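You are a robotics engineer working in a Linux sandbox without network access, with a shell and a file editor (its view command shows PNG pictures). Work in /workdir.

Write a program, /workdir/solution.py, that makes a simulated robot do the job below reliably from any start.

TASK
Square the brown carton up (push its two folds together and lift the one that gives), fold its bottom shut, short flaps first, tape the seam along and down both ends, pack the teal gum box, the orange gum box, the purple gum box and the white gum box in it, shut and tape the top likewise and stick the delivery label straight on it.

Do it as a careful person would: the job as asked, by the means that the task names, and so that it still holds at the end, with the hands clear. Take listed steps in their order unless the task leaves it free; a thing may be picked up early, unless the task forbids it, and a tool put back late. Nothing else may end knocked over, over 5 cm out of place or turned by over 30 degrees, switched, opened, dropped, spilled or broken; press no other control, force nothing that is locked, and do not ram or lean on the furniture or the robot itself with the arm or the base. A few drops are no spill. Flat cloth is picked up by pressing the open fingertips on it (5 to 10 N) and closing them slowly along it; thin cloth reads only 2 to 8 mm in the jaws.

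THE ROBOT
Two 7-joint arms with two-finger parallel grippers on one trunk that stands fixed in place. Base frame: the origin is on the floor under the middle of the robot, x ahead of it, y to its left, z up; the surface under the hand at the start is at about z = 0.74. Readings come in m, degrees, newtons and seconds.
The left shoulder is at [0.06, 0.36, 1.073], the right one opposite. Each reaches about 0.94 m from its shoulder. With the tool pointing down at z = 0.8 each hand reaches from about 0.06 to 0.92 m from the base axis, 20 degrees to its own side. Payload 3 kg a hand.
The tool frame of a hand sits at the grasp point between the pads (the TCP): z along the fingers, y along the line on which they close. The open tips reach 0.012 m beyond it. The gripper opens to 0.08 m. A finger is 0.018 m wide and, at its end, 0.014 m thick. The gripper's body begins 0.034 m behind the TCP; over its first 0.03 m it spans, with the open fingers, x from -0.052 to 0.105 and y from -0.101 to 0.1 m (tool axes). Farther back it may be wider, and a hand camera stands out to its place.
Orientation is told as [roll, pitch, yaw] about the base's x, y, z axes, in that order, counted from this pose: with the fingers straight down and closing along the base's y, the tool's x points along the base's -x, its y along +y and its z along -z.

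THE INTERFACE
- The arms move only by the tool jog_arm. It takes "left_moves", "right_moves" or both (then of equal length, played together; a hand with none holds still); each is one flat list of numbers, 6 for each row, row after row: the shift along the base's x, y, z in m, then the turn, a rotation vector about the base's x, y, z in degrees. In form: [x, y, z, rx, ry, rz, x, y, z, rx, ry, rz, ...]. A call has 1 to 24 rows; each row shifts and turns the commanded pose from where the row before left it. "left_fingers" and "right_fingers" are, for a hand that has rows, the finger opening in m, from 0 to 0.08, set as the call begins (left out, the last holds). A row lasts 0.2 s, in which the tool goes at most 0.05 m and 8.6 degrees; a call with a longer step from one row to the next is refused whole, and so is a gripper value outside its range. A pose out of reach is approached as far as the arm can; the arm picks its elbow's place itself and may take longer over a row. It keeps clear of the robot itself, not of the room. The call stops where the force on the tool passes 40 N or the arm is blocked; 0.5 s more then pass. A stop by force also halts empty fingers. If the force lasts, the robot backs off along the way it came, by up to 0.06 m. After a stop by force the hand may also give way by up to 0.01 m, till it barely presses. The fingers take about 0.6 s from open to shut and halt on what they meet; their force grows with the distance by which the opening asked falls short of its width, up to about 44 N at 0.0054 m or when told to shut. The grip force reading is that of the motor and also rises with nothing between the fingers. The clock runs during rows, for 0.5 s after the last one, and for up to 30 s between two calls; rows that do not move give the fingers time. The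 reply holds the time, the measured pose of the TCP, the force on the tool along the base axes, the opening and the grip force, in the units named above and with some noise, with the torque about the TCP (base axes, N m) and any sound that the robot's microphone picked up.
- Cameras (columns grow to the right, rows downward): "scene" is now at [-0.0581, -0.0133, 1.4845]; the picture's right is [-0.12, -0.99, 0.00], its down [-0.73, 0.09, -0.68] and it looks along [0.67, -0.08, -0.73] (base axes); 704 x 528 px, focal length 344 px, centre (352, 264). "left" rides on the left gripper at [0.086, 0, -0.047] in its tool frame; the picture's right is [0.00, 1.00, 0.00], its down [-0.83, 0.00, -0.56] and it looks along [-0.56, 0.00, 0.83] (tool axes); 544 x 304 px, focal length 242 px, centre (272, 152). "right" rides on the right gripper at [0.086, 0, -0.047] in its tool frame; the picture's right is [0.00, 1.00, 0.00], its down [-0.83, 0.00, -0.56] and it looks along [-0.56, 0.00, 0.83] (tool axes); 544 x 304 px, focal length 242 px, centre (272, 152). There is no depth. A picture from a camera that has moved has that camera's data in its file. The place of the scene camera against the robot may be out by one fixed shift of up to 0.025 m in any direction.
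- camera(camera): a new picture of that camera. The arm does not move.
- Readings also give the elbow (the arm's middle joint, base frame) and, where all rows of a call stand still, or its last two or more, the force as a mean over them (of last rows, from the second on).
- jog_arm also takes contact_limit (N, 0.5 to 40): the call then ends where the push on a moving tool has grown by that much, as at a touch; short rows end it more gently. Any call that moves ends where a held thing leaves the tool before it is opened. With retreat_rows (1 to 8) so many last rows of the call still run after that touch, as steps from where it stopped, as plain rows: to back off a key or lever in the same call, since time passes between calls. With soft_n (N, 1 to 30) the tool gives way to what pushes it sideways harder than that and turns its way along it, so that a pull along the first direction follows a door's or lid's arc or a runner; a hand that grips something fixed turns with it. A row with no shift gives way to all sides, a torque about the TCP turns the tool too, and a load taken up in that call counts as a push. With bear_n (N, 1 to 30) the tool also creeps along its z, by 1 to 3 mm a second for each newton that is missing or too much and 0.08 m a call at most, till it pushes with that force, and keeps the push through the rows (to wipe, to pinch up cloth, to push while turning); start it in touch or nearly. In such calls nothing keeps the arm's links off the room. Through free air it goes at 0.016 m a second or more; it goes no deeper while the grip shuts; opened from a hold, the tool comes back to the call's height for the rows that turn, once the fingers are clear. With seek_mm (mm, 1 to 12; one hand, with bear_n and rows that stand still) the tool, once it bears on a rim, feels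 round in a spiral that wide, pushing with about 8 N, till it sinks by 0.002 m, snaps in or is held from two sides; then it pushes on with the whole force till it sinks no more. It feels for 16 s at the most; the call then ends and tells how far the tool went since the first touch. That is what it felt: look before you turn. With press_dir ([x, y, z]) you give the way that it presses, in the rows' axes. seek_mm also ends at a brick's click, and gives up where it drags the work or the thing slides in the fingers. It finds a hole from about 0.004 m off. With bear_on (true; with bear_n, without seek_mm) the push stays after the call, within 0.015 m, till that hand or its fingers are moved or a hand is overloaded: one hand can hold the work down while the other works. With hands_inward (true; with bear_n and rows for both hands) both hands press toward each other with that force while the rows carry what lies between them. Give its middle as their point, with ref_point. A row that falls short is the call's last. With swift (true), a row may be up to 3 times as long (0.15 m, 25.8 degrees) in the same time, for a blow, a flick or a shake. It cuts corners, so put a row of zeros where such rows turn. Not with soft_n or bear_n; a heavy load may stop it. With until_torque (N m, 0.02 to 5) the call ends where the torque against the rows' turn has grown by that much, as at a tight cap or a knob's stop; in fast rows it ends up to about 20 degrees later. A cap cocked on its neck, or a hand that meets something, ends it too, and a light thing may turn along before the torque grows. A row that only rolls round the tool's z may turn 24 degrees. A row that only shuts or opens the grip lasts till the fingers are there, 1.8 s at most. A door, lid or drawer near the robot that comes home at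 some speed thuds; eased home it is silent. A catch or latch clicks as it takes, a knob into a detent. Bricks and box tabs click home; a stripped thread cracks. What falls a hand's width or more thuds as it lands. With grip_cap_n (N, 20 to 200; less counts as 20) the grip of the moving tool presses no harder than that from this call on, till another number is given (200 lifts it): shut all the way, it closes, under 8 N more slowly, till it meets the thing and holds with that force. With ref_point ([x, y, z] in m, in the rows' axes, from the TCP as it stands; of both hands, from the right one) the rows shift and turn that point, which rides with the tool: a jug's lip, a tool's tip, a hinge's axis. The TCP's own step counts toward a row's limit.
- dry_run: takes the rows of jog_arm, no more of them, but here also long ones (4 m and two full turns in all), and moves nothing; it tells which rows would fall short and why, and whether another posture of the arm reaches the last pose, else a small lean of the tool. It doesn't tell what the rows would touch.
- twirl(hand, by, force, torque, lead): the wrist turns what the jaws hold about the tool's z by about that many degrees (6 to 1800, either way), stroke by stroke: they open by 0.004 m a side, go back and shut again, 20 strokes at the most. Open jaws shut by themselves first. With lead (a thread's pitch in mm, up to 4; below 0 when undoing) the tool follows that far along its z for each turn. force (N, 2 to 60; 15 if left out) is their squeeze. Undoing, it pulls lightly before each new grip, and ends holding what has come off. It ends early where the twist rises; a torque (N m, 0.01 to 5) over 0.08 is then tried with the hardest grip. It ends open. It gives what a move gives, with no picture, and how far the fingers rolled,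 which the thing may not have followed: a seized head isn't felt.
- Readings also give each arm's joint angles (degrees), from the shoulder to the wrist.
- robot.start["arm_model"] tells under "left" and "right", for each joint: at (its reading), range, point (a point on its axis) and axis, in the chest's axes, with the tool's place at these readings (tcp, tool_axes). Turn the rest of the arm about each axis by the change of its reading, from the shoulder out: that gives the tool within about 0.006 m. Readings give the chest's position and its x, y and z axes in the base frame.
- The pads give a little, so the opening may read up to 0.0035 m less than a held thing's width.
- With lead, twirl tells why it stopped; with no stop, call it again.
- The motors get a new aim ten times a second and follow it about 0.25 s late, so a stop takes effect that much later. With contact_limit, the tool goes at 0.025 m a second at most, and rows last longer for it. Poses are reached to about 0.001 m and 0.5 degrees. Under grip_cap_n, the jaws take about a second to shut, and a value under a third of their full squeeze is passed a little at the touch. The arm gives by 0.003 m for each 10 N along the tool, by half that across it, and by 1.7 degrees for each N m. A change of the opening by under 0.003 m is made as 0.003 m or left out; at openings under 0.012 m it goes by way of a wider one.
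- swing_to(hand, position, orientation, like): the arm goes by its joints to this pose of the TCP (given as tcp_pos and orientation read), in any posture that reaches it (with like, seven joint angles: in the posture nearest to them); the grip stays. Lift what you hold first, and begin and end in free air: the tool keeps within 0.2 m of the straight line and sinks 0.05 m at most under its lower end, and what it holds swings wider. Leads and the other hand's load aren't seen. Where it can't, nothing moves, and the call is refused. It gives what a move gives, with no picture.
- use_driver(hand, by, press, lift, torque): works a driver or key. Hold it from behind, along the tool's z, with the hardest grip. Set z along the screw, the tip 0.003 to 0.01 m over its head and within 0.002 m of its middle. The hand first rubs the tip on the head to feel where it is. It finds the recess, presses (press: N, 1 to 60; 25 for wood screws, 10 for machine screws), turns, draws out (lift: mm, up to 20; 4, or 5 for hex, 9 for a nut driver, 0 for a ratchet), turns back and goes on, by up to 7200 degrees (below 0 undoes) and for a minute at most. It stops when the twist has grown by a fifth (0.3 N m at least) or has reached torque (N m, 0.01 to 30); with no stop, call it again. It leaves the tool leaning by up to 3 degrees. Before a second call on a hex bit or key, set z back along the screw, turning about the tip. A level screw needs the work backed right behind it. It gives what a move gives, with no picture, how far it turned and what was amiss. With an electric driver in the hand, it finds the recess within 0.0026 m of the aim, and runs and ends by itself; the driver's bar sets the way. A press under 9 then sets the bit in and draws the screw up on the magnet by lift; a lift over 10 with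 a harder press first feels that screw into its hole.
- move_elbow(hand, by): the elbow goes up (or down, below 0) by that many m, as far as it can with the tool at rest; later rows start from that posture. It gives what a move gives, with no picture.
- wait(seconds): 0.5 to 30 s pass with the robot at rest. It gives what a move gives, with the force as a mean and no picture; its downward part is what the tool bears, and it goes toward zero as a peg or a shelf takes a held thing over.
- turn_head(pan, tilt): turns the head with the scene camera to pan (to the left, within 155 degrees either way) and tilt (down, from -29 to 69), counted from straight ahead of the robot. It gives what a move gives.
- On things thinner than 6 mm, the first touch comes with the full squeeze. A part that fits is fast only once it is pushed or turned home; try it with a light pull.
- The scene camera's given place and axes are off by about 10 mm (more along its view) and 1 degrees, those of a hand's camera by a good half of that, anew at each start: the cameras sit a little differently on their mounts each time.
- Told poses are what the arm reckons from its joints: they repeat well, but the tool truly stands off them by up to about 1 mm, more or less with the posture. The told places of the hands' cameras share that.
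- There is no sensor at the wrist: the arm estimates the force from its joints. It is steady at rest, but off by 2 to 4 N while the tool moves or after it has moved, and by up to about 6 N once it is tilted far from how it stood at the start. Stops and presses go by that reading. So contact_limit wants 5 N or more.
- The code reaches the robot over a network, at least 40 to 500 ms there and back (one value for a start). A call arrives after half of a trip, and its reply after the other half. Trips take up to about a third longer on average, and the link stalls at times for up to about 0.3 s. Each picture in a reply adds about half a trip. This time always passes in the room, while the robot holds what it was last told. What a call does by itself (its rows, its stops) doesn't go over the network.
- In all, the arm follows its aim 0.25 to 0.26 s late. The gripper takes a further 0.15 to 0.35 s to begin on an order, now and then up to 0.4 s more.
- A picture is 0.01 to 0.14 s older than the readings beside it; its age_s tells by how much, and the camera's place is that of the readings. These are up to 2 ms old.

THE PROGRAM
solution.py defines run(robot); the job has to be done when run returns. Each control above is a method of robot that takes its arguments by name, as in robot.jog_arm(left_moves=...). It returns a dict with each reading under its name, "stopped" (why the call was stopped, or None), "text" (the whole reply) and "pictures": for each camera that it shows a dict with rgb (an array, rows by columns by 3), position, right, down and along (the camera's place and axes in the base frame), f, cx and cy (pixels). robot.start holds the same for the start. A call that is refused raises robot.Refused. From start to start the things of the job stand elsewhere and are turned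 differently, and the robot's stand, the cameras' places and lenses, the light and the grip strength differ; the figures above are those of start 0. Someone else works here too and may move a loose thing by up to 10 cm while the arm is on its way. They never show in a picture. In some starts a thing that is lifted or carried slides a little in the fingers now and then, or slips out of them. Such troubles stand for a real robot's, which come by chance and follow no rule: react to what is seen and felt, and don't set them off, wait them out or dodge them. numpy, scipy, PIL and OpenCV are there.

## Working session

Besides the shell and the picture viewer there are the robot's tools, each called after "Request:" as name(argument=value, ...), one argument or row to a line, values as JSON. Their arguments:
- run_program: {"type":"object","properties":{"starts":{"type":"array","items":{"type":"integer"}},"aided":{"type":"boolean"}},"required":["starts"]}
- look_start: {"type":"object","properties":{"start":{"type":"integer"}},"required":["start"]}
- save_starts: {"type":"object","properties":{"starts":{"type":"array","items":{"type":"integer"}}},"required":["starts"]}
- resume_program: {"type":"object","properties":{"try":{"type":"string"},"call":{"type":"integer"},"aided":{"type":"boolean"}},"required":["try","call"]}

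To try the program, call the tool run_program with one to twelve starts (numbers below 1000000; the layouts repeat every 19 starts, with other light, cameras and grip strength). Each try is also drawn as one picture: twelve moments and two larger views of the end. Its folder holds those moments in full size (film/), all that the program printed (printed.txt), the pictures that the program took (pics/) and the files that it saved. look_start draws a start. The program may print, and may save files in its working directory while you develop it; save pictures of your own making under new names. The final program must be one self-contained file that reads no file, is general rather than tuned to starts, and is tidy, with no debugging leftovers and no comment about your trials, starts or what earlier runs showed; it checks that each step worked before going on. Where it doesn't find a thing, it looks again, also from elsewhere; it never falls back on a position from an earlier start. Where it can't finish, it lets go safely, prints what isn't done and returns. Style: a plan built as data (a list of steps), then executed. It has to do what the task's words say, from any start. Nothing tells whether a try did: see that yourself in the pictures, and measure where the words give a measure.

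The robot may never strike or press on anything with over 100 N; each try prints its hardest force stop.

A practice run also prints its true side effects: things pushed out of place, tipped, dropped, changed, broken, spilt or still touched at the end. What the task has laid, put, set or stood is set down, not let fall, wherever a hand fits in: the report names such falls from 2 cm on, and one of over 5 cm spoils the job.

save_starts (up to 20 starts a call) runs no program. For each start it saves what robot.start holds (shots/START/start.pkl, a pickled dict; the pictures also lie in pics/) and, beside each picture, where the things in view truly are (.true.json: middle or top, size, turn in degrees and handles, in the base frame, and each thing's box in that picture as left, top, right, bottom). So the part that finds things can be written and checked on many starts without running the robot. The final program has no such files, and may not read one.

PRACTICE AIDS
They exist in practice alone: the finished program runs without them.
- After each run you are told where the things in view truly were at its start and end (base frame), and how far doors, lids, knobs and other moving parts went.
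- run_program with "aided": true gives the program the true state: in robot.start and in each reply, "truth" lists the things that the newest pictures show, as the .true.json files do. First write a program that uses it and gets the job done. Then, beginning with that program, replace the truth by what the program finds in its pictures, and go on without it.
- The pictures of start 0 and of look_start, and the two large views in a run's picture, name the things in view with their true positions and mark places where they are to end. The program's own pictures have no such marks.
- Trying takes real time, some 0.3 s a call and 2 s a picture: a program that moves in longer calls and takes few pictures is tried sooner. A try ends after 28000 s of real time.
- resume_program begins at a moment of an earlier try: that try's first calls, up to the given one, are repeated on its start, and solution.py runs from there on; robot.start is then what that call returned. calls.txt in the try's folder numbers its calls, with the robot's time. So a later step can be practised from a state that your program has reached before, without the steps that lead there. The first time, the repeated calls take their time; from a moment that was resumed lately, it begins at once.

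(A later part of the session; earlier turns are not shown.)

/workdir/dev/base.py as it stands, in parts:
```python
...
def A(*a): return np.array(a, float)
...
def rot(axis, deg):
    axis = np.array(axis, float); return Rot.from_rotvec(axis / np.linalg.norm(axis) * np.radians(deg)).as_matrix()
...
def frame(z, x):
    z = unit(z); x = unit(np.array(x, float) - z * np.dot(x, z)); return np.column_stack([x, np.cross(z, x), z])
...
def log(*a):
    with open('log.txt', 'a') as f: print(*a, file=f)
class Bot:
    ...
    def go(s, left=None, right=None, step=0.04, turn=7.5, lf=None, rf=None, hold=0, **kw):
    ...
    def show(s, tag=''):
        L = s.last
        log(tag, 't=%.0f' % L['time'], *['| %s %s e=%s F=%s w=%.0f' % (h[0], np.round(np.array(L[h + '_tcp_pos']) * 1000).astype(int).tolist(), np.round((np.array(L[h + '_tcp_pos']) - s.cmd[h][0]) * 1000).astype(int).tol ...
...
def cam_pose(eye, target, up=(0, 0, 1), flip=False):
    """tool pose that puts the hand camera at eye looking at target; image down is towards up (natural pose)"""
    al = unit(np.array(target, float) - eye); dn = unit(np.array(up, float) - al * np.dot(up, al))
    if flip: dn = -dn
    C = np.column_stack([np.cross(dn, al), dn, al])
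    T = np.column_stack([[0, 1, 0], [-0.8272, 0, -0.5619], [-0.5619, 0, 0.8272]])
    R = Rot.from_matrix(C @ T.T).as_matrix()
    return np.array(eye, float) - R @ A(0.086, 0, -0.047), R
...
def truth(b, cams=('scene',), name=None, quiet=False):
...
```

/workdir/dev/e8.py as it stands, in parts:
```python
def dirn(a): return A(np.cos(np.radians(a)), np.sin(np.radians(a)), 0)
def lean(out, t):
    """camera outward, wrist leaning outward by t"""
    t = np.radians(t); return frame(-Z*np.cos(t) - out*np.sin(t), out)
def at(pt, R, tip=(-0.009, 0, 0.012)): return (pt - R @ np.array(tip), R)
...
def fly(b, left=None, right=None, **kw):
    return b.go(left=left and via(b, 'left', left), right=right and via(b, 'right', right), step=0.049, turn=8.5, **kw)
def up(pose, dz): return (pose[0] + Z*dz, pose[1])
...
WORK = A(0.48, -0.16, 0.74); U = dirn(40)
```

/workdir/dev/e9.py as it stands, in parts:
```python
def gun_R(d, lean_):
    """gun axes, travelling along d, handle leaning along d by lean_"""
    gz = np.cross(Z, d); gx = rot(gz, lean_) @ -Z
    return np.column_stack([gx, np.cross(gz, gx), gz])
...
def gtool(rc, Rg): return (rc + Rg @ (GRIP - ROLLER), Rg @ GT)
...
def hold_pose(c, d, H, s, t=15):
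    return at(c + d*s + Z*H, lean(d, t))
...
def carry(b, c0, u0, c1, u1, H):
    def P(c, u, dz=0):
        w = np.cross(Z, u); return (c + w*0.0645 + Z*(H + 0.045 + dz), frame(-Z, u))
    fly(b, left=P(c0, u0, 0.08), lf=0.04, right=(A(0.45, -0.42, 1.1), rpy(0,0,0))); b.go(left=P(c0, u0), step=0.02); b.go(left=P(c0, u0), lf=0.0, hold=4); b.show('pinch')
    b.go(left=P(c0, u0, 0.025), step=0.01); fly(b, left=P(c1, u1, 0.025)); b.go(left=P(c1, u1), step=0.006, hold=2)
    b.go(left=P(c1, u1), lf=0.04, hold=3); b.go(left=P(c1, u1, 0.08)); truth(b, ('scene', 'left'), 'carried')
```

```bash
cd /workdir; cat dev/r10.py dev/e10.py dev/r12.py dev/fake.py dev/t4.py; cat dev/kin.py dev/L dev/mont.py
```

```text
S1 = A(0.48, -0.12, 0.74); WORK = A(0.52, -0.12, 0.74); U = dirn(20); Y = dirn(90)
def run(robot):
    b = Bot(robot); c = S1 + Y*0.002; u = Y; H = 0.1595; w = np.cross(Z, u)
    def P(s, al, rho, out=0.0, t=12):
        n = u*s; a = np.radians(al); t = np.radians(t)
        R = rot(u, 14) @ frame(-Z*np.cos(t) - n*np.sin(t), w); inward = -np.sign(R[:, 1] @ n)
        pt = c + n*(0.097 + out) + Z*(H - 0.004) + rho*(-n*np.sin(a) + Z*np.cos(a)) + 0.002*(n*np.cos(a) + Z*np.sin(a))
        return at(pt, R, (0, inward*(0.054 if al < 78 else 0.040), 0.012))
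    both = lambda L: dict(left=[P(1, *a) for a in L], right=[P(-1, *a) for a in L])
    fly(b, left=up(P(1, 0, 0.045, 0.025), 0.06), right=up(P(-1, 0, 0.045, 0.025), 0.06), lf=0.08, rf=0.08)
    b.go(**both([(0, 0.045, 0.025)])); b.show('short')
    for L in ([(0, 0.045), (15, 0.045), (30, 0.044), (45, 0.042), (60, 0.040), (75, 0.038), (90, 0.024), (105, 0.025), (120, 0.026), (135, 0.028)], [(145, 0.029, 0, 6)], [(155, 0.03, 0, 0)], [(165, 0.03, 0, -4)]):
        b.go(**both(L), step=0.006, hold=2); b.show('short %d' % L[-1][0]); truth(b, ('scene', 'left'), 's%d' % L[-1][0])
    b.go(**both([(140, 0.028), (110, 0.025), (80, 0.025)]), step=0.006); b.go(left=up(b.cmd['left'], 0.1), right=up(b.cmd['right'], 0.1))
    truth(b, ('scene', 'left', 'right'), 'short')
def short_pose(c, u, H, s, al, rho, out=0.0, t=12):
    w = np.cross(Z, u); n = u*s; a = np.radians(al); t = np.radians(t)
    R = frame(-Z*np.cos(t) - n*np.sin(t), w); inward = -np.sign(R[:, 1] @ n)
    pt = c + n*(0.097 + out) + Z*(H - 0.004) + rho*(-n*np.sin(a) + Z*np.cos(a)) + 0.002*(n*np.cos(a) + Z*np.sin(a))
    return at(pt, R, (0, inward*(0.054 if al < 78 else 0.040), 0.012))
def long_pose(c, u, H, s, al, rho, out=0.0, t=55, along=0.0):
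    n = np.cross(Z, u)*s; a = np.radians(al)
    return at(c + u*along + n*(0.0645 + out) + Z*H + rho*(-n*np.sin(a) + Z*np.cos(a)) + 0.002*(n*np.cos(a) + Z*np.sin(a)), lean(n, t), (-0.009 if al < 90 - t else 0.009, 0, 0.012))
def close(b, c, u, H):
    w = np.cross(Z, u); P = lambda *a: short_pose(c, u, H, *a)
    both = lambda L: dict(left=[P(1, *a) for a in L], right=[P(-1, *a) for a in L])
    fly(b, left=up(P(1, 0, 0.045, 0.02), 0.06), right=up(P(-1, 0, 0.045, 0.02), 0.06), lf=0.08, rf=0.08)
    b.go(**both([(0, 0.045, 0.02)])); b.show('short')
    F = [(0, 0.045), (15, 0.045), (30, 0.044), (45, 0.042), (60, 0.040), (75, 0.038), (90, 0.024), (102, 0.025)]
    b.go(**both(F), step=0.008, hold=2); b.show('in'); b.r.wait(seconds=7)
    b.go(**both([(90, 0.024), (60, 0.04), (40, 0.045)]), step=0.008); b.go(left=up(b.cmd['left'], 0.08), right=up(b.cmd['right'], 0.08)); truth(b, ('scene',))
    Q = lambda *a, **k: long_pose(c, u, H, *a, **k)
    hold = lambda z: at(c + w*0.018 + Z*(H + z), lean(w, 10), (0, 0, 0.012))
    fly(b, right=up(Q(-1, 0, 0.045, 0.06, along=-0.02), 0.1)); fly(b, left=hold(0.1)); b.show('over')
    b.go(left=hold(0.04), right=Q(-1, 0, 0.045, 0.02, along=-0.02), rf=0.06); b.go(left=hold(-0.006), step=0.008, hold=2); b.show('held'); truth(b, ('scene', 'left'), 'held')
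    G = [(0, 0.045), (15, 0.045), (30, 0.044), (45, 0.040), (60, 0.034), (75, 0.03), (88, 0.028)]
    for k in (0, 2, 4): b.go(right=[Q(-1, *a, along=-0.02) for a in G[k + (k > 0):k + 3]], step=0.008, hold=2); b.show('flap2'); truth(b, ('scene', 'left'), 'flap2')
    b.go(left=hold(0.1)); fly(b, left=up(Q(1, 0, 0.045, 0.05), 0.07), lf=0.06); b.go(left=Q(1, 0, 0.045, 0.02)); b.show('beside1')
    b.go(left=[Q(1, *a) for a in G], step=0.008, hold=2); b.show('flap1'); truth(b, ('scene', 'left'), 'flap1'); b.r.wait(seconds=7)
    b.go(left=[Q(1, *a) for a in G[-2:1:-1]], right=[Q(-1, *a, along=-0.02) for a in G[-2:1:-1]], step=0.008)
    b.go(left=up(Q(1, 0, 0.045, 0.03), 0.08), right=up(Q(-1, 0, 0.045, 0.03), 0.08)); b.show('off'); truth(b, ('scene', 'left', 'right'), 'closed')
S1 = A(0.48, -0.118, 0.74); WORK = A(0.52, -0.085, 0.74); U = dirn(20); Y = dirn(90)
def run(robot):
    b = Bot(robot)
    carry(b, S1, Y, WORK, U, 0.1595)
    close(b, WORK, U, 0.1595)
import numpy as np, pickle
from kin import Arm
from scipy.spatial.transform import Rotation as Rot
from scipy.spatial.distance import cdist
R0 = np.diag([-1.0, 1.0, -1.0])
def boxpts(x, y, z, d=0.012):
    g = [np.linspace(a, b, max(2, int((b-a)/d)+1)) for a, b in (x, y, z)]
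    P = np.stack(np.meshgrid(*g, indexing='ij'), -1).reshape(-1, 3)
    return P[(np.isclose(P, [x[0], y[0], z[0]]) | np.isclose(P, [x[1], y[1], z[1]])).any(1)]
th = np.linspace(0, 2*np.pi, 16, endpoint=False)
BODY = np.vstack([boxpts((-.02,.02),(-.1,.1),(-.1,-.034)), boxpts((-.052,-.03),(-.016,.016),(-.08,-.046)), boxpts((.075,.107),(-.016,.016),(-.083,-.05))] + [np.c_[.044*np.cos(th), .044*np.sin(th), 0*th - h] for h in (.11,.13,.15,.17)])
def capsule(P):
    return np.vstack([P[3] + (P[4]-P[3])*f for f in np.linspace(0, 1, 12)] + [P[4] + (P[6] + (P[6]-P[6])*0 - P[4])*0.0] )
class Fake:
    class Refused(Exception): pass
    def __init__(s):
        s.a = {h: Arm(h) for h in ('left', 'right')}; s.cmd = {h: (a.tcp.copy(), a.R.copy()) for h, a in s.a.items()}; s.w = dict(left=.08, right=.08)
        s.start = s.reply(); s.obst = None; s.reset()
    def reset(s): s.st = dict(err=0, tab=9, aa=9, ob=9, ml=np.full(7, 999.), mr=np.full(7, 999.))
    def reply(s):
        r = dict(stopped=None, text='', time=0)
        for h, (p, R) in s.cmd.items():
            r[h+'_tcp_pos'] = p; r[h+'_orientation'] = Rot.from_matrix(R @ R0.T).as_euler('xyz', degrees=True); r[h+'_contact_force'] = np.zeros(3); r[h+'_opening'] = s.w[h]
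            r[h+'_wrist_torque'] = np.zeros(3); r[h+'_joint angles'] = np.degrees(s.a[h].q); r[h+'_grasp_force'] = 0
        return r
    def check(s):
        pts = {}; sph = {}
        for h, a in s.a.items():
            p, R = s.cmd[h]; e = a.solve(p, R, 6); s.st['err'] = max(s.st['err'], e[0], e[1])
            s.st['m'+h[0]] = np.minimum(s.st['m'+h[0]], np.degrees(np.minimum(a.q - a.lo, a.hi - a.q)))
            pts[h] = p + BODY @ R.T; P = a.P; top = p - R[:, 2]*0.207
            sph[h] = np.vstack([P[3] + (P[4]-P[3])*f for f in np.linspace(0, 1, 12)] + [top, top - R[:, 2]*0.03])
            s.st['tab'] = min(s.st['tab'], pts[h][:, 2].min() - .74, sph[h][:, 2].min() - .06 - .74)
            if s.obst: s.st['ob'] = min(s.st['ob'], s.obst(pts[h]).min(), s.obst(sph[h]).min() - .06)
        s.st['aa'] = min(s.st['aa'], cdist(pts['left'], pts['right']).min(), cdist(pts['left'], sph['right']).min()-.06, cdist(sph['left'], pts['right']).min()-.06, cdist(sph['left'], sph['right']).min()-.12)
    def jog_arm(s, left_moves=None, right_moves=None, left_fingers=None, right_fingers=None, **kw):
        mv = {h: np.reshape(m, (-1, 6)) for h, m in (('left', left_moves), ('right', right_moves)) if m is not None}
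        for i in range(len(next(iter(mv.values())))):
            for h, m in mv.items():
                p, R = s.cmd[h]; s.cmd[h] = (p + m[i, :3], Rot.from_rotvec(m[i, 3:], degrees=True).as_matrix() @ R)
            if any(np.any(m[i]) for m in mv.values()): s.check()
        return s.reply()
    def report(s, tag=''):
        t = s.st; f = lambda m: 'j%d:%d' % (m.argmin()+1, m.min())
        print('%-16s err %3.0f tab %4.0f arms %4.0f obst %4.0f | L %s q4 %d | R %s q4 %d' % (tag, t['err'], t['tab']*1e3, t['aa']*1e3, min(999, t['ob']*1e3), f(t['ml']), np.degrees(s.a['left'].q[3]), f(t['mr']), np.degrees(s.a['right'].q[3]))); s.reset()
def boxsdf(c, R, half):
    def f(P):
        q = np.abs((P - c) @ R) - half; return np.linalg.norm(np.maximum(q, 0), axis=1) + np.minimum(q.max(1), 0)
    return f
for f in ('base','e8','e9','e10'): exec(open(f+'.py').read())
from fake import *
def log(*a): pass
def truth(b, *a, **k): pass
Fake.wait = lambda *a, **k: None
import itertools
for W, ua in (((0.50,-0.08),25),((0.50,-0.12),30),((0.52,-0.05),20)):
  for H in (0.1595, 0.098):
    print(W, ua, H)
    Bot.show = lambda s, tag='': s.r.report(tag) if tag in ('in','flap2','flap1') else None
    r = Fake(); b = Bot(r); close(b, A(*W, 0.74), dirn(ua), H)
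import numpy as np, pickle
from scipy.spatial.transform import Rotation as Rot
M = pickle.load(open('/workdir/shots/12/start.pkl','rb'))['arm_model']; CH = np.array([0,0,1.073])
def rodr(a, t):
    K = np.array([[0,-a[2],a[1]],[a[2],0,-a[0]],[-a[1],a[0],0]]); return np.eye(3) + np.sin(t)*K + (1-np.cos(t))*K@K
class Arm:
    def __init__(s, h):
        m = M[h]; s.at = np.radians(m['at']); s.ax = np.array(m['axis']); s.ax /= np.linalg.norm(s.ax,axis=1)[:,None]
        s.pt = np.array(m['point']) + CH; s.tcp = np.array(m['tcp']) + CH; s.R = Rot.from_matrix(np.array(m['tool_axes']).T).as_matrix()
        s.lo, s.hi = np.radians(np.array(m['range'])).T; s.q = s.at.copy()
    def fk(s, q):
        R = np.eye(3); t = np.zeros(3); A = []; P = []
        for i in range(7):
            A.append(R @ s.ax[i]); P.append(R @ s.pt[i] + t)
            Q = rodr(s.ax[i], q[i]-s.at[i]); t = t + R @ (s.pt[i] - Q @ s.pt[i]); R = R @ Q
        return R @ s.tcp + t, R @ s.R, np.array(A), np.array(P)
    def solve(s, p, R, it=12):
        q = s.q
        for k in range(it):
            x, Q, A, P = s.fk(q); e = np.r_[p - x, 0.3*Rot.from_matrix(R @ Q.T).as_rotvec()]
            J = np.vstack([np.cross(A, x - P).T, 0.3*A.T]); Ji = J.T @ np.linalg.inv(J @ J.T + 1e-4*np.eye(6))
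            u = (q - (s.lo+s.hi)/2)/((s.hi-s.lo)/2); g = -0.25*u**5 - 0.03*(q - s.at)*np.array([1,1,1,0,1,0,0])
            dq = Ji @ e + (np.eye(7) - Ji @ J) @ g*(k < it-3); dq *= min(1, 0.15/np.abs(dq).max())
            q = np.clip(q + dq, s.lo, s.hi)
        s.q = q; x, Q, A, P = s.fk(q); s.P = P
        return np.linalg.norm(p - x)*1000, np.degrees(np.linalg.norm(Rot.from_matrix(R @ Q.T).as_rotvec()))
    def track(s, poses):
        worst = [0, 0]; marg = np.full(7, 999.0); q4 = 999
        for p, R in poses:
            e = s.solve(p, R); worst = np.maximum(worst, e)
            marg = np.minimum(marg, np.degrees(np.minimum(s.q - s.lo, s.hi - s.q))); q4 = min(q4, np.degrees(s.q[3]))
        return 'err %.0fmm %.0fdeg margin %s q4min %.0f end %s' % (*worst, np.round(marg).astype(int).tolist(), q4, np.round(np.degrees(s.q)).astype(int).tolist())
#!/bin/bash
cd /workdir/runs; d=$(ls -d * | sort -n | tail -1); echo $d $(date +%T); cat $d/log.txt | sed -E 's/ (bbf|btf|fbf|ftf|lbf|ltf|rbf|rtf)=-?0\.[0-9]//g; s/ i\[[^N]*None//; s/, /,/g'
import sys, cv2, numpy as np
def mont(files, out, cols=2, scale=1.0, flip=False):
    ims=[]
    for f in files:
        im=cv2.imread(f)
        if im is None: print('missing',f); continue
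        if flip and im.shape[0]==304: im=im[::-1,::-1].copy()
        im=cv2.resize(im,None,fx=scale,fy=scale,interpolation=cv2.INTER_CUBIC if scale>1 else cv2.INTER_AREA)
        cv2.putText(im,f.split('/')[-1][:-4],(3,12),0,0.45,(0,255,255),1)
        ims.append(im)
    h=max(i.shape[0] for i in ims); w=max(i.shape[1] for i in ims)
    rows=(len(ims)+cols-1)//cols
    W=np.zeros((rows*h,cols*w,3),np.uint8)
    for k,i in enumerate(ims): W[k//cols*h:k//cols*h+i.shape[0],k%cols*w:k%cols*w+i.shape[1]]=i
    cv2.imwrite(out,W)
if __name__=='__main__':
    mont(sys.argv[4:], '/workdir/v/m.png', int(sys.argv[1]), float(sys.argv[2]), sys.argv[3]=='1')
```

```bash
cd /workdir; cat runs/016_start12/calls.txt | cut -c1-110 | head -70; cat dev/r11.py; python3 -c "
import json
d=json.load(open('shots/12/pics/000_scene.true.json'))
for t in (d if isinstance(d,list) else d.get('things',d)): print(t)
" | cut -c1-330
```

```text
1 4.3 s jog_arm
2 5.7 s jog_arm
3 7.3 s jog_arm
4 9.1 s jog_arm
5 11.5 s jog_arm
6 13.3 s jog_arm
7 15.7 s jog_arm
8 17.1 s jog_arm
9 19.9 s jog_arm
10 21.5 s jog_arm
11 23.1 s jog_arm
12 24.7 s jog_arm
13 26.3 s jog_arm
14 27.9 s jog_arm
15 29.3 s jog_arm
16 30.7 s jog_arm
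17 32.4 s jog_arm
18 34.0 s jog_arm
19 35.6 s jog_arm
20 37.2 s jog_arm
21 39.0 s jog_arm
22 39.1 s camera
23 44.6 s jog_arm
24 46.1 s jog_arm
25 48.1 s jog_arm
26 51.3 s jog_arm
27 53.1 s jog_arm
28 54.3 s jog_arm
29 55.5 s jog_arm
30 58.5 s jog_arm
31 58.6 s camera
32 61.8 s jog_arm
33 63.0 s jog_arm
34 66.0 s jog_arm
35 66.1 s camera
36 66.2 s camera
37 68.3 s jog_arm
38 68.4 s camera
39 68.6 s camera
40 70.1 s jog_arm
41 70.2 s camera
42 70.3 s camera
43 71.6 s jog_arm
44 71.7 s camera
45 71.9 s camera
46 73.8 s jog_arm
47 75.1 s jog_arm
48 75.2 s camera
49 75.4 s camera
50 75.6 s camera
51 78.7 s jog_arm
52 80.3 s jog_arm
53 82.3 s jog_arm
54 83.3 s jog_arm
55 86.3 s jog_arm
56 87.9 s jog_arm
57 89.7 s jog_arm
58 90.7 s jog_arm
59 90.8 s camera
60 91.0 s camera
61 95.3 s jog_arm
62 96.5 s jog_arm
63 98.7 s jog_arm
64 98.8 s camera
65 99.0 s camera
66 100.3 s jog_arm
67 100.4 s camera
68 100.6 s camera
69 102.0 s jog_arm
70 102.1 s camera
S1 = A(0.48, -0.12, 0.74); WORK = A(0.52, -0.12, 0.74); U = dirn(20); Y = dirn(90)
def run(robot):
    b = Bot(robot); c = S1 + Y*0.002; u = Y; H = 0.1595; w = np.cross(Z, u)
    def P(s, al, rho, out=0.0, t=12):
        n = u*s; a = np.radians(al); t = np.radians(t)
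        R = rot(u, 14) @ frame(-Z*np.cos(t) - n*np.sin(t), w); inward = -np.sign(R[:, 1] @ n)
        pt = c + n*(0.097 + out) + Z*(H - 0.004) + rho*(-n*np.sin(a) + Z*np.cos(a)) + 0.002*(n*np.cos(a) + Z*np.sin(a))
        return at(pt, R, (0, inward*(0.054 if al < 78 else 0.040), 0.012))
    both = lambda L: dict(left=[P(1, *a) for a in L], right=[P(-1, *a) for a in L])
    fly(b, left=up(P(1, 0, 0.045, 0.025), 0.06), right=up(P(-1, 0, 0.045, 0.025), 0.06), lf=0.08, rf=0.08)
    b.go(**both([(0, 0.045, 0.025)])); b.show('short')
    F = [(0, 0.045), (15, 0.045), (30, 0.044), (45, 0.042), (60, 0.040), (75, 0.038), (90, 0.024), (102, 0.025)]
    for k in range(5):
        b.go(**both(F[1 if k else 0:]), step=0.008, hold=2); b.show('in'); truth(b, ('scene',))
        if k == 3: robot.wait(seconds=25)
        b.go(**both(F[::-1][:-1]), step=0.008, hold=2); truth(b, ('scene',))
    b.go(**both(F[1:] + [(120, 0.026), (135, 0.028), (141, 0.029, 0, 8)]), step=0.008, hold=2); truth(b, ('scene',))
    b.go(**both([(110, 0.025), (80, 0.025)]), step=0.006); b.go(left=up(b.cmd['left'], 0.1), right=up(b.cmd['right'], 0.1))
    truth(b, ('scene',))
    carry(b, S1 + Y*0.005, Y, WORK, U, 0.1595)
    c = WORK; u = U; w = np.cross(Z, u)
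    def Q(s, al, rho, out=0.0):
        n = w*s; a = np.radians(al)
        return at(c + n*(0.0645 + out) + Z*H + rho*(-n*np.sin(a) + Z*np.cos(a)) + 0.002*(n*np.cos(a) + Z*np.sin(a)), lean(n, 40), (-0.009 if al < 50 else 0.009, 0, 0.012))
    both = lambda L: dict(left=[Q(1, *a) for a in L], right=[Q(-1, *a) for a in L])
    fly(b, left=up(Q(1, 0, 0.045, 0.04), 0.09), right=up(Q(-1, 0, 0.045, 0.04), 0.09), lf=0.05, rf=0.05)
    b.go(**both([(0, 0.045, 0.02)])); b.show('long')
    for a in (10, 15, 20, 25, 30):
        b.go(**both([(a, 0.045)]), step=0.004, hold=2); b.show('long %d' % a); truth(b, ('scene',))
        if b.last['stopped']: break
{'name': 'brown carton', 'centre': [0.502, -0.188, 0.742], 'size': [0.19, 0.096, 0.004], 'yaw': -103.0, 'tilt': 0, 'foot_top_z': [0.74, 0.743]}
{'name': 'teal gum box', 'centre': [0.551, 0.181, 0.758], 'size': [0.045, 0.07, 0.036], 'yaw': -148.0, 'tilt': 0, 'foot_top_z': [0.74, 0.776], 'box': [252, 266, 282, 293]}
{'name': 'brown carton inside', 'top': [0.462, -0.178, 0.806], 'size': [0.178, 0.113], 'yaw': -103.0}
{'name': 'orange gum box', 'centre': [0.712, -0.143, 0.758], 'size': [0.045, 0.07, 0.036], 'yaw': 179.0, 'tilt': 0, 'foot_top_z': [0.74, 0.776], 'box': [354, 224, 376, 242]}
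{'name': 'purple gum box', 'centre': [0.425, 0.114, 0.758], 'size': [0.045, 0.07, 0.036], 'yaw': -144.0, 'tilt': 0, 'foot_top_z': [0.74, 0.776], 'box': [273, 297, 304, 328]}
{'name': 'white gum box', 'centre': [0.624, 0.057, 0.758], 'size': [0.045, 0.07, 0.036], 'yaw': -74.0, 'tilt': 0, 'foot_top_z': [0.74, 0.776], 'box': [297, 245, 318, 271]}
{'name': 'delivery label', 'centre': [0.799, 0.067, 0.815], 'size': [0.05, 0.08, 0.0], 'yaw': -87.0, 'tilt': 0, 'foot_top_z': [0.815, 0.816], 'box': [293, 201, 309, 218]}
{'name': 'brown carton front top flap', 'centre': [0.58, -0.206, 0.742], 'handles': [[0.603, -0.212, 0.742]], 'moves': 'turns', 'axis': [-0.23, -0.97, 0.0], 'pivot': [0.549, -0.199, 0.742], 'now': 0.0, 'shut_open': [90.0, 0.0]}
{'name': 'brown carton left top flap', 'centre': [0.584, -0.174, 0.748], 'handles': [[0.607, -0.179, 0.748]], 'moves': 'turns', 'axis': [0.23, 0.97, -0.03], 'pivot': [0.553, -0.166, 0.748], 'now': 0.0, 'shut_open': [90.0, 0.0], 'box': [360, 253, 398, 270]}
{'name': 'brown carton back top flap', 'centre': [0.552, -0.328, 0.75], 'handles': [[0.575, -0.333, 0.75]], 'moves': 'turns', 'axis': [0.23, 0.97, 0.0], 'pivot': [0.521, -0.321, 0.75], 'now': 0.0, 'shut_open': [90.0, 0.0], 'box': [400, 254, 460, 273]}
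{'name': 'brown carton left wall', 'centre': [0.51, -0.156, 0.748], 'moves': 'turns', 'axis': [-0.97, 0.23, 0.0], 'pivot': [0.496, -0.217, 0.748], 'now': 2.0, 'shut_open': [90.0, 0.0], 'box': [356, 268, 399, 294]}
{'name': 'brown carton back wall', 'centre': [0.474, -0.309, 0.75], 'moves': 'turns', 'axis': [-0.97, 0.23, 0.0], 'pivot': [0.452, -0.402, 0.748], 'now': 178.0, 'shut_open': [90.0, 0.0], 'box': [398, 269, 466, 300]}
{'name': 'brown carton left bottom flap', 'centre': [0.436, -0.139, 0.748], 'handles': [[0.408, -0.153, 0.749]], 'moves': 'turns', 'axis': [-0.23, -0.97, 0.03], 'pivot': [0.467, -0.146, 0.748], 'now': 0.0, 'shut_open': [90.0, 0.0], 'box': [356, 291, 398, 312]}
{'name': 'brown carton front bottom flap', 'centre': [0.425, -0.17, 0.742], 'handles': [[0.409, -0.134, 0.742]], 'moves': 'turns', 'axis': [0.23, 0.97, 0.0], 'pivot': [0.456, -0.177, 0.742], 'now': 0.0, 'shut_open': [90.0, 0.0], 'box': [356, 296, 421, 317]}
{'name': 'brown carton back bottom flap', 'centre': [0.396, -0.291, 0.75], 'handles': [[0.366, -0.316, 0.75]], 'moves': 'turns', 'axis': [-0.23, -0.97, 0.0], 'pivot': [0.427, -0.298, 0.75], 'now': 0.0, 'shut_open': [90.0, 0.0], 'box': [400, 295, 467, 319]}
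{'name': 'white lead', 'centre': [0.591, 0.28, 0.743], 'corners': [[0.533, 0.314, 0.742], [0.526, 0.246, 0.742], [0.686, 0.232, 0.746], [0.686, 0.328, 0.746]], 'top_z': 0.746, 'box': [218, 252, 255, 296]}
```

```bash
cd /workdir/dev; cat > e11.py <<'EOF'
def short_pose(c, u, H, s, al, rho, out=0.0, t=12, tilt=14):
    w = np.cross(Z, u); n = u*s; a = np.radians(al); t = np.radians(t)
    R = rot(u, tilt) @ frame(-Z*np.cos(t) - n*np.sin(t), w); inward = -np.sign(R[:, 1] @ n)
    pt = c + n*(0.097 + out) + Z*(H - 0.004) + rho*(-n*np.sin(a) + Z*np.cos(a)) + 0.002*(n*np.cos(a) + Z*np.sin(a))
    return at(pt, R, (0, inward*(0.054 if al < 78 else 0.040), 0.012))
def long_pose(c, u, H, s, al, rho, out=0.0, t=55, along=0.0):
    n = np.cross(Z, u)*s; a = np.radians(al)
    return at(c + u*along + n*(0.0645 + out) + Z*H + rho*(-n*np.sin(a) + Z*np.cos(a)) + 0.002*(n*np.cos(a) + Z*np.sin(a)), lean(n, t), (-0.009 if al < 90 - t else 0.009, 0, 0.012))
def short_over(b, c, u, H):
    P = lambda *a: short_pose(c, u, H, *a)
    both = lambda L: dict(left=[P(1, *a) for a in L], right=[P(-1, *a) for a in L])
    fly(b, left=up(P(1, 0, 0.045, 0.025), 0.06), right=up(P(-1, 0, 0.045, 0.025), 0.06), lf=0.08, rf=0.08)
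    b.go(**both([(0, 0.045, 0.025)]))
    b.go(**both([(0, 0.045), (15, 0.045), (30, 0.044), (45, 0.042), (60, 0.040), (75, 0.038), (90, 0.024), (105, 0.025), (120, 0.026), (135, 0.028), (145, 0.029, 0, 6), (153, 0.03, 0, 0)]), step=0.008, hold=2)
    b.show('over'); truth(b); b.r.wait(seconds=7)
    b.go(**both([(140, 0.028), (110, 0.025), (80, 0.025)]), step=0.006); b.go(left=up(b.cmd['left'], 0.1), right=up(b.cmd['right'], 0.1))
    return truth(b, ('scene',), 'short')
def long_fold(b, c, u, H, t=40):
    Q = lambda s, *a: long_pose(c, u, H, s, *a[:2], a[2] if len(a) > 2 else 0, t)
    both = lambda L: dict(left=[Q(1, *a) for a in L], right=[Q(-1, *a) for a in L])
    fly(b, left=up(Q(1, 0, 0.045, 0.04), 0.09), right=up(Q(-1, 0, 0.045, 0.04), 0.09), lf=0.05, rf=0.05)
    b.go(**both([(0, 0.045, 0.02)])); b.show('long')
    for L in ([(0, 0.045), (15, 0.045)], [(30, 0.044), (45, 0.042)], [(60, 0.030), (75, 0.028)], [(92, 0.028)]):
        b.go(**both(L), step=0.008, hold=2); b.show('long %d' % L[-1][0]); truth(b, ('scene',), 'l%d' % L[-1][0])
    b.r.wait(seconds=7); b.last = b.r.wait(seconds=0.5); b.show('dwelt')
    b.go(**both([(75, 0.028), (60, 0.03), (40, 0.04, 0.01)]), step=0.008); b.go(left=up(b.cmd['left'], 0.1), right=up(b.cmd['right'], 0.1))
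    return truth(b, ('scene', 'left', 'right'), 'long')
def take_gun(b, T):
    g = [t for n, t in T.items() if 'tape' in n][0]; log(g)
    Rg = rot(Z, g['yaw']); c = A(*g['centre']); c[2] = 0.769
    P = (c + Rg @ GRIP, Rg @ GT)
    fly(b, right=up(P, 0.12), rf=0.06); b.go(right=P, step=0.02); b.go(right=P, rf=0.0, hold=4); b.show('gun')
    b.go(right=up(P, 0.25), step=0.03); b.show('lifted')
    return P
EOF
cat > r13.py <<'EOF'
S1 = A(0.48, -0.118, 0.74); WORK = A(0.52, -0.085, 0.74); U = dirn(20); Y = dirn(90)
def run(robot):
    b = Bot(robot)
    short_over(b, S1, Y, 0.1595)
    carry(b, S1, Y, WORK, U, 0.1595)
    T = long_fold(b, WORK, U, 0.1595)
    log([t for n, t in T.items() if 'tape' in n])
EOF
cat base.py e8.py e9.py e11.py r13.py > ../solution.py
```

```text
(no output)
```

Request:
resume_program(
  try="016_start12",
  call=31,
  aided=true,
)

```text
start 12: the program ran to its end; ended at 121 s after 35 calls; force stops 0; side effects: none; picture: runs/021_start12/film.png
truly, at the start (base frame, m): brown carton middle [0.502, -0.188, 0.742], turned -103.0 degrees; teal gum box middle [0.551, 0.181, 0.758], turned -148.0 degrees; brown carton inside top [0.462, -0.178, 0.806], turned -103.0 degrees; orange gum box middle [0.712, -0.143, 0.758], turned 179.0 degrees; purple gum box middle [0.425, 0.114, 0.758], turned -144.0 degrees; white gum box middle [0.624, 0.057, 0.758], turned -74.0 degrees; delivery label middle [0.799, 0.067, 0.815], turned -87.0 degrees; brown carton front top flap middle [0.58, -0.206, 0.742], turned to 0.0 degrees (shut 90.0, open 0.0); brown carton left top flap middle [0.584, -0.174, 0.748], turned to 0.0 degrees (shut 90.0, open 0.0); brown carton back top flap middle [0.552, -0.328, 0.75], turned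 to 0.0 degrees (shut 90.0, open 0.0); brown carton left wall middle [0.51, -0.156, 0.748], turned to 2.0 degrees (shut 90.0, open 0.0); brown carton back wall middle [0.474, -0.309, 0.75], turned to 178.0 degrees (shut 90.0, open 0.0); brown carton left bottom flap middle [0.436, -0.139, 0.748], turned to 0.0 degrees (shut 90.0, open 0.0); brown carton front bottom flap middle [0.425, -0.17, 0.742], turned to 0.0 degrees (shut 90.0, open 0.0); brown carton back bottom flap middle [0.396, -0.291, 0.75], turned to 0.0 degrees (shut 90.0, open 0.0); white lead middle [0.591, 0.28, 0.743]
truly, at the end (base frame, m): brown carton middle [0.501, -0.024, 0.851], turned -160.0 degrees; teal gum box middle [0.551, 0.181, 0.758], turned -148.0 degrees; brown carton inside top [0.523, -0.084, 0.894], turned -160.0 degrees; orange gum box middle [0.712, -0.143, 0.758], turned 179.0 degrees; purple gum box middle [0.425, 0.114, 0.758], turned -144.0 degrees; white gum box middle [0.624, 0.057, 0.758], turned -74.0 degrees; delivery label middle [0.799, 0.067, 0.815], turned -87.0 degrees; brown carton back bottom flap middle [0.53, -0.124, 0.921], turned to 48.7 degrees (shut 90.0, open 0.0); brown carton front bottom flap middle [0.509, -0.047, 0.92], turned to 50.6 degrees (shut 90.0, open 0.0); brown carton left bottom flap middle [0.58, -0.061, 0.895], turned to 90.7 degrees (shut 90.0, open 0.0); brown carton right bottom flap middle [0.459, -0.109, 0.895], turned to 90.4 degrees (shut 90.0, open 0.0); brown carton back wall middle [0.539, -0.146, 0.851], turned to 93.1 degrees (shut 90.0, open 0.0); brown carton right wall middle [0.429, -0.118, 0.851], turned to 86.9 degrees (shut 90.0, open 0.0); brown carton front top flap middle [0.501, -0.024, 0.771], turned to 0.3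 degrees (shut 90.0, open 0.0); brown carton back top flap middle [0.539, -0.146, 0.771], turned to 0.8 degrees (shut 90.0, open 0.0); brown carton right top flap middle [0.429, -0.118, 0.775], turned to 0.0 degrees (shut 90.0, open 0.0)
truly, parts that move: brown carton front top flap turns from 90 (shut) to 0 (open) degrees: 0 at the start, 0 to 0.4 on the way, 0.3 at the end; brown carton left top flap turns from 90 (shut) to 0 (open) degrees: 0 at the start, 0 to 0 on the way, -0 at the end; brown carton back top flap turns from 90 (shut) to 0 (open) degrees: 0 at the start, 0 to 1.1 on the way, 0.8 at the end; brown carton left wall turns from 90 (shut) to 0 (open) degrees: 2 at the start, 2 to 88.5 on the way, 86.9 at the end; brown carton back wall turns from 90 (shut) to 0 (open) degrees: 178 at the start, 91.5 to 178 on the way, 93.1 at the end; brown carton left bottom flap turns from 90 (shut) to 0 (open) degrees: 0 at the start, 0 to 151.7 on the way, 90.7 at the end; brown carton front bottom flap turns from 90 (shut) to 0 (open) degrees: 0 at the start, -1.2 to 87.2 on the way, 50.6 at the end; brown carton back bottom flap turns from 90 (shut) to 0 (open) degrees: 0 at the start, 0 to 84.2 on the way, 48.7 at the end
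```

```bash
cd /workdir; dev/L
```

```text
021_start12 13:42:04
over t=68 | l [483,3,883] e=[0,-1,2] F=[-1,-2,3] w=80 | r [484,-238,883] e=[1,2,1] F=[2,1,3] w=80
   T  C[0.416,-0.116,0.851] yaw -89.0 tilt 90 bw=91.8 lbf=151.3 lw=88.2 rbf=150.8 rw=88.2
   T short C[0.416,-0.116,0.851] yaw -89.0 tilt 90 bw=92.3 lbf=90.8 lw=87.7 rbf=90.5 rw=87.7
pinch t=86 | l [415,-117,944] e=[0,1,0] F=[-1,1,2] w=3 | r [450,-419,1100] e=[0,1,0] F=[0,0,1] w=80
   T carried C[0.5,-0.022,0.851] yaw -160.0 tilt 90 bw=93.1 lbf=90.8 lw=86.9 rbf=90.5 rw=86.9
long t=101 | l [485,12,947] e=[0,2,-1] F=[0,0,1] w=50 | r [554,-179,948] e=[0,1,0] F=[1,-1,3] w=50
long 15 t=103 | l [496,-17,946] e=[0,3,-1] F=[-3,6,-1] w=50 | r [544,-152,948] e=[1,-1,1] F=[2,-8,2] w=50
   T l15 C[0.5,-0.023,0.852] yaw -160.0 tilt 90 bbf=11.8 bw=92.9 fbf=11.1 lbf=90.8 lw=87.1 rbf=90.5 rw=87.1
long 45 t=105 | l [503,-36,936] e=[1,2,2] F=[-3,3,8] w=50 | r [538,-133,939] e=[1,0,5] F=[1,-5,11] w=50
   T l45 C[0.5,-0.023,0.851] yaw -160.0 tilt 90 bbf=39.7 bw=92.8 fbf=41.4 lbf=90.8 lw=87.2 rbf=90.5 rw=87.2
long 75 t=107 | l [507,-44,926] e=[1,4,2] F=[-2,8,9] w=50 | r [535,-124,928] e=[2,-3,5] F=[2,-9,10] w=50
   T l75 C[0.501,-0.024,0.851] yaw -160.0 tilt 90 bbf=63.8 btf=1.1 bw=93.1 fbf=67.8 lbf=90.8 lw=86.9 rbf=90.5 rw=86.9
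long 92 t=108 | l [508,-47,918] e=[1,3,3] F=[-2,5,10] w=50 | r [534,-121,920] e=[1,-1,5] F=[1,-6,11] w=50
   T l92 C[0.501,-0.024,0.851] yaw -160.0 tilt 90 bbf=83.1 btf=1.0 bw=93.1 fbf=86.0 lbf=90.8 lw=86.9 rbf=90.4 rw=86.9
dwelt t=117 | l [508,-47,918] e=[1,3,2] F=[-2,5,9] w=50 | r [534,-121,920] e=[1,-1,4] F=[2,-5,10] w=50
   T long C[0.501,-0.024,0.851] yaw -160.0 tilt 90 bbf=48.7 bw=93.1 fbf=50.6 lbf=90.7 lw=86.9 rbf=90.4 rw=86.9
[]
```

```bash
cd /workdir; python3 -c "
import json,glob
for f in sorted(glob.glob('shots/12/pics/*.true.json'))+['shots/3/pics/000_scene.true.json']:
  d=json.load(open(f))
  for t in (d if isinstance(d,list) else d.get('things',d)):
    if 'carton' not in t['name'] and 'gum' not in t['name']: print(f[6:24],t)
" | cut -c1-330; cat dev/g4.py; cat runs/021_start12/calls.txt | tail -3
```

```text
12/pics/000_left.t {'name': 'delivery label', 'centre': [0.799, 0.067, 0.815], 'size': [0.05, 0.08, 0.0], 'yaw': -87.0, 'tilt': 0, 'foot_top_z': [0.815, 0.816], 'box': [197, 193, 231, 224]}
12/pics/000_left.t {'name': 'white lead', 'centre': [0.591, 0.28, 0.743], 'corners': [[0.533, 0.314, 0.742], [0.526, 0.246, 0.742], [0.686, 0.232, 0.746], [0.686, 0.328, 0.746]], 'top_z': 0.746, 'box': [302, 35, 372, 138]}
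12/pics/000_right. {'name': 'delivery label', 'centre': [0.799, 0.067, 0.815], 'size': [0.05, 0.08, 0.0], 'yaw': -87.0, 'tilt': 0, 'foot_top_z': [0.815, 0.816], 'box': [440, 213, 491, 246]}
12/pics/000_right. {'name': 'white lead', 'centre': [0.591, 0.28, 0.743], 'corners': [[0.533, 0.314, 0.742], [0.526, 0.246, 0.742], [0.686, 0.232, 0.746], [0.686, 0.328, 0.746]], 'top_z': 0.746}
12/pics/000_scene. {'name': 'delivery label', 'centre': [0.799, 0.067, 0.815], 'size': [0.05, 0.08, 0.0], 'yaw': -87.0, 'tilt': 0, 'foot_top_z': [0.815, 0.816], 'box': [293, 201, 309, 218]}
12/pics/000_scene. {'name': 'white lead', 'centre': [0.591, 0.28, 0.743], 'corners': [[0.533, 0.314, 0.742], [0.526, 0.246, 0.742], [0.686, 0.232, 0.746], [0.686, 0.328, 0.746]], 'top_z': 0.746, 'box': [218, 252, 255, 296]}
3/pics/000_scene.t {'name': 'delivery label', 'centre': [0.763, 0.193, 0.815], 'size': [0.05, 0.08, 0.0], 'yaw': -80.0, 'tilt': 0, 'foot_top_z': [0.815, 0.816], 'box': [326, 213, 342, 229]}
3/pics/000_scene.t {'name': 'white lead', 'centre': [0.591, 0.38, 0.743], 'corners': [[0.533, 0.414, 0.742], [0.526, 0.346, 0.742], [0.686, 0.332, 0.746], [0.686, 0.428, 0.746]], 'top_z': 0.746, 'box': [248, 245, 290, 288]}
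ROLLER = A(0.1415, -0.0505, 0.0)
def gun_R(d, n, phi):
    gz = np.cross(-n, -d); gx = rot(gz, -phi) @ -n
    return np.column_stack([gx, np.cross(gz, gx), gz])
def run(robot):
    b = Bot(robot)
    grip = A(-0.06, -0.0186, 0.0); Rt = lean(A(-1,0,0), 35)
    def tool(rc, Rg): return (rc + Rg @ (grip - ROLLER), Rg @ Rt)
    c = A(0.502,-0.188,0.752); ex = dirn(-103); ey = np.cross(Z, ex); d = -ey
    H = at(c - ex*0.088 + d*0.0 + Z*-0.002, lean(-ex, 50))
    fly(b, right=tool(c + Z*0.1, gun_R(d, Z, -10)), left=up(H, 0.1), lf=0.06); b.go(left=up(H, 0.015)); b.go(left=up(H, -0.007), step=0.004, hold=2); b.show('held')
    k = 0
    for x, phi, z, sgn in ((-0.0325, -10, 0.006, 1), (-0.0325, 15, 0.004, 1)):
        S = c + ex*x - d*0.04*sgn; Rg = gun_R(d, Z, phi); k += 1
        b.go(right=tool(S + Z*0.06, Rg)); b.go(right=tool(S + Z*0.025, Rg), step=0.02, hold=1)
        b.go(right=tool(S + Z*z, Rg), step=0.004, hold=2); b.show('press %d' % phi)
        b.go(right=tool(S + Z*z + d*0.04*sgn, Rg), step=0.008, hold=2); b.show('roll'); b.pic('left', 'k%da' % k)
        b.go(right=tool(S + Z*z + d*0.08*sgn, Rg), step=0.008, hold=2); b.show('roll'); b.pic('left', 'k%db' % k)
        b.go(right=tool(S + Z*0.04 + d*0.10*sgn, Rg), step=0.008, hold=2); b.show('off'); b.pic('left', 'k%dc' % k)
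        b.go(right=up(b.cmd['right'], 0.03))
64 120.4 s camera
65 120.6 s camera
66 120.8 s camera
```

```bash
cd /workdir; python3 dev/mont.py 2 1.0 0 runs/021_start12/long_scene.png runs/021_start12/long_right.png
```

```text
(no output)
```

View /workdir/v/m.png

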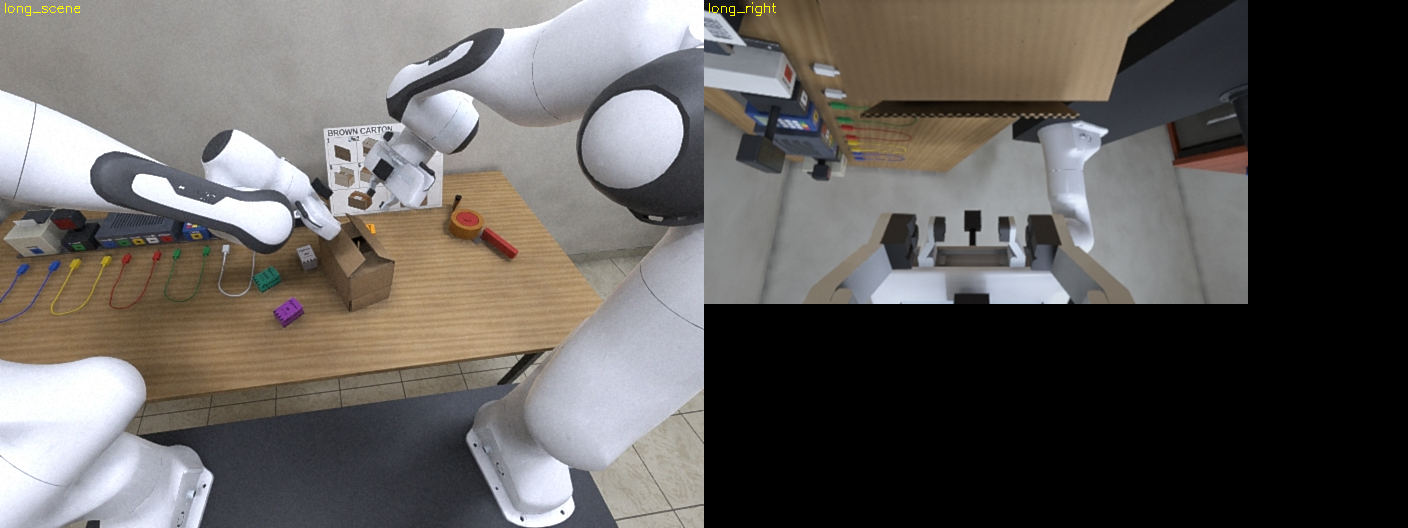

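```bash
cd /workdir; head -12 dev/g2.py; head -8 dev/g1.py;  python3 -c "
import json,glob
for s in range(19):
  seen=set()
  for f in sorted(glob.glob('shots/%d/pics/*.true.json'%s)):
    d=json.load(open(f))
    for t in (d if isinstance(d,list) else d.get('things',d)):
      if ('tape' in t['name'] or 'gun' in t['name']) and t['name'] not in seen: print(s,t['name'],t.get('centre'),t.get('yaw')); seen.add(t['name'])
"
```

```text
ROLLER = A(0.1415, -0.0505, 0.0)
def gun_R(d, n, phi):
    """gun axes when travelling along d on a surface whose outward normal is n"""
    gz = np.cross(-n, -d); gx = rot(gz, -phi) @ -n
    return np.column_stack([gx, np.cross(gz, gx), gz])
def run(robot):
    b = Bot(robot)
    b.go(right=cam_pose(A(0.62,-0.5,1.05), A(0.62,-0.5,0.74), up=(1,0,0)))
    T = truth(b, ('right',), 'g0', quiet=True); g = T['red tape gun']; log(g)
    c = A(*g['centre']); c[2] = 0.769; G = rot(Z, g['yaw'])
    grip = A(-0.06, -0.0186, 0.0); Rt = lean(A(-1,0,0), 35)
    P = (c + G @ grip, G @ Rt)
ROLLER = A(0.1415, -0.0505, 0.0)
def gun_R(d, n, phi):
    """gun axes when travelling along d on a surface whose outward normal is n"""
    gz = np.cross(-n, -d); gx = rot(gz, -phi) @ -n
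    return np.column_stack([gx, np.cross(gz, gx), gz])
def run(robot):
    b = Bot(robot)
    b.go(right=cam_pose(A(0.62,-0.5,1.05), A(0.62,-0.5,0.74), up=(1,0,0)))
1 red tape gun [0.652, -0.373, 0.769] -22.0
4 red tape gun [0.695, -0.445, 0.769] 9.0
6 red tape gun [0.658, -0.509, 0.769] -8.0
7 red tape gun [0.663, -0.548, 0.769] -6.0
9 red tape gun [0.672, -0.393, 0.769] -6.0
13 red tape gun [0.732, -0.37, 0.769] -3.0
14 red tape gun [0.665, -0.417, 0.769] -4.0
16 red tape gun [0.66, -0.544, 0.769] -4.0
```

```bash
cd /workdir/dev; cat > e12.py <<'EOF'
def take_gun(b):
    fly(b, right=cam_pose(A(0.62,-0.5,1.05), A(0.62,-0.5,0.74), up=(1,0,0)))
    g = truth(b, ('right',), quiet=True)['red tape gun']; log(g['centre'], g['yaw'])
    Rg = rot(Z, g['yaw']); c = A(*g['centre']); c[2] = 0.769
    P = (c + Rg @ GRIP, Rg @ GT)
    fly(b, right=up(P, 0.12), rf=0.06); b.go(right=P, step=0.02); b.go(right=P, rf=0.0, hold=4); b.show('gun')
    b.go(right=up(P, 0.25), step=0.03); b.show('lifted')
    return P
def G(c, d, H, s, z, ln): return gtool(c + d*s + Z*(H + z), gun_R(d, ln))
EOF
cat > r14.py <<'EOF'
WORK = A(0.523, -0.085, 0.74); U = dirn(20)
def run(robot):
    b = Bot(robot); c = WORK; d = -U; H = 0.1615
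    hp = lambda z: hold_pose(c, d, H + z, 0.07, 10)
    fly(b, left=hp(0.12), lf=0.024)
    take_gun(b)
    b.go(left=hp(0.05)); b.go(left=hp(-0.004), step=0.006, hold=2); b.show('held'); truth(b)
    fly(b, right=G(c, d, H, -0.15, 0.08, -10)); b.show('above')
    b.go(right=G(c, d, H, -0.13, -0.05, -10), hold=2); b.show('beside'); truth(b, ('scene', 'right'), 'beside')
EOF
cat base.py e8.py e9.py e12.py r14.py > ../solution.py
```

```text
(no output)
```

Request:
resume_program(
  try="021_start12",
  call=66,
  aided=true,
)

```text
start 12: the program ran to its end; ended at 147 s after 14 calls; force stops 0; side effects: gum carton back bottom is still touched; gum carton front bottom is still touched; tape gun is still touched; picture: runs/022_start12/film.png
truly, at the start (base frame, m): brown carton middle [0.502, -0.188, 0.742], turned -103.0 degrees; teal gum box middle [0.551, 0.181, 0.758], turned -148.0 degrees; brown carton inside top [0.462, -0.178, 0.806], turned -103.0 degrees; orange gum box middle [0.712, -0.143, 0.758], turned 179.0 degrees; purple gum box middle [0.425, 0.114, 0.758], turned -144.0 degrees; white gum box middle [0.624, 0.057, 0.758], turned -74.0 degrees; delivery label middle [0.799, 0.067, 0.815], turned -87.0 degrees; brown carton front top flap middle [0.58, -0.206, 0.742], turned to 0.0 degrees (shut 90.0, open 0.0); brown carton left top flap middle [0.584, -0.174, 0.748], turned to 0.0 degrees (shut 90.0, open 0.0); brown carton back top flap middle [0.552, -0.328, 0.75], turned to 0.0 degrees (shut 90.0, open 0.0); brown carton left wall middle [0.51, -0.156, 0.748], turned to 2.0 degrees (shut 90.0, open 0.0); brown carton back wall middle [0.474, -0.309, 0.75], turned to 178.0 degrees (shut 90.0, open 0.0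); brown carton left bottom flap middle [0.436, -0.139, 0.748], turned to 0.0 degrees (shut 90.0, open 0.0); brown carton front bottom flap middle [0.425, -0.17, 0.742], turned to 0.0 degrees (shut 90.0, open 0.0); brown carton back bottom flap middle [0.396, -0.291, 0.75], turned to 0.0 degrees (shut 90.0, open 0.0); white lead middle [0.591, 0.28, 0.743]
truly, at the end (base frame, m): brown carton middle [0.499, -0.018, 0.851], turned -161.0 degrees; teal gum box middle [0.551, 0.181, 0.758], turned -148.0 degrees; orange gum box middle [0.712, -0.143, 0.758], turned 179.0 degrees; purple gum box middle [0.425, 0.114, 0.758], turned -144.0 degrees; white gum box middle [0.624, 0.057, 0.758], turned -74.0 degrees; delivery label middle [0.799, 0.067, 0.815], turned -87.0 degrees; brown carton right bottom flap middle [0.456, -0.102, 0.895], turned to 90.4 degrees (shut 90.0, open 0.0); brown carton right wall middle [0.425, -0.111, 0.851], turned to 86.9 degrees (shut 90.0, open 0.0); red tape gun middle [0.713, -0.015, 0.982], turned -160.0 degrees; brown carton back bottom flap middle [0.524, -0.111, 0.904], turned to 81.7 degrees (shut 90.0, open 0.0); brown carton front bottom flap middle [0.509, -0.048, 0.902], turned to 85.5 degrees (shut 90.0, open 0.0); brown carton back wall middle [0.534, -0.141, 0.851], turned to 93.1 degrees (shut 90.0, open 0.0); brown carton left bottom flap middle [0.578, -0.057, 0.895], turned to 90.7 degrees (shut 90.0, open 0.0); brown carton right top flap middle [0.425, -0.111, 0.775], turned to 0.0 degrees (shut 90.0, open 0.0); brown carton back top flap middle [0.534, -0.141, 0.771], turned to 1.5 degrees (shut 90.0, open 0.0); brown carton front top flap middle [0.5, -0.02, 0.771], turned to 3.8 degrees (shut 90.0, open 0.0)
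truly, parts that move: brown carton front top flap turns from 90 (shut) to 0 (open) degrees: 0 at the start, 0 to 3.8 on the way, 3.8 at the end; brown carton left top flap turns from 90 (shut) to 0 (open) degrees: 0 at the start, 0 to 0 on the way, -0 at the end; brown carton back top flap turns from 90 (shut) to 0 (open) degrees: 0 at the start, 0 to 1.8 on the way, 1.5 at the end; brown carton left wall turns from 90 (shut) to 0 (open) degrees: 2 at the start, 2 to 88.5 on the way, 86.9 at the end; brown carton back wall turns from 90 (shut) to 0 (open) degrees: 178 at the start, 91.5 to 178 on the way, 93.1 at the end; brown carton left bottom flap turns from 90 (shut) to 0 (open) degrees: 0 at the start, 0 to 151.7 on the way, 90.7 at the end; brown carton front bottom flap turns from 90 (shut) to 0 (open) degrees: 0 at the start, -1.2 to 87.2 on the way, 85.5 at the end; brown carton back bottom flap turns from 90 (shut) to 0 (open) degrees: 0 at the start, 0 to 84.2 on the way, 81.7 at the end
```

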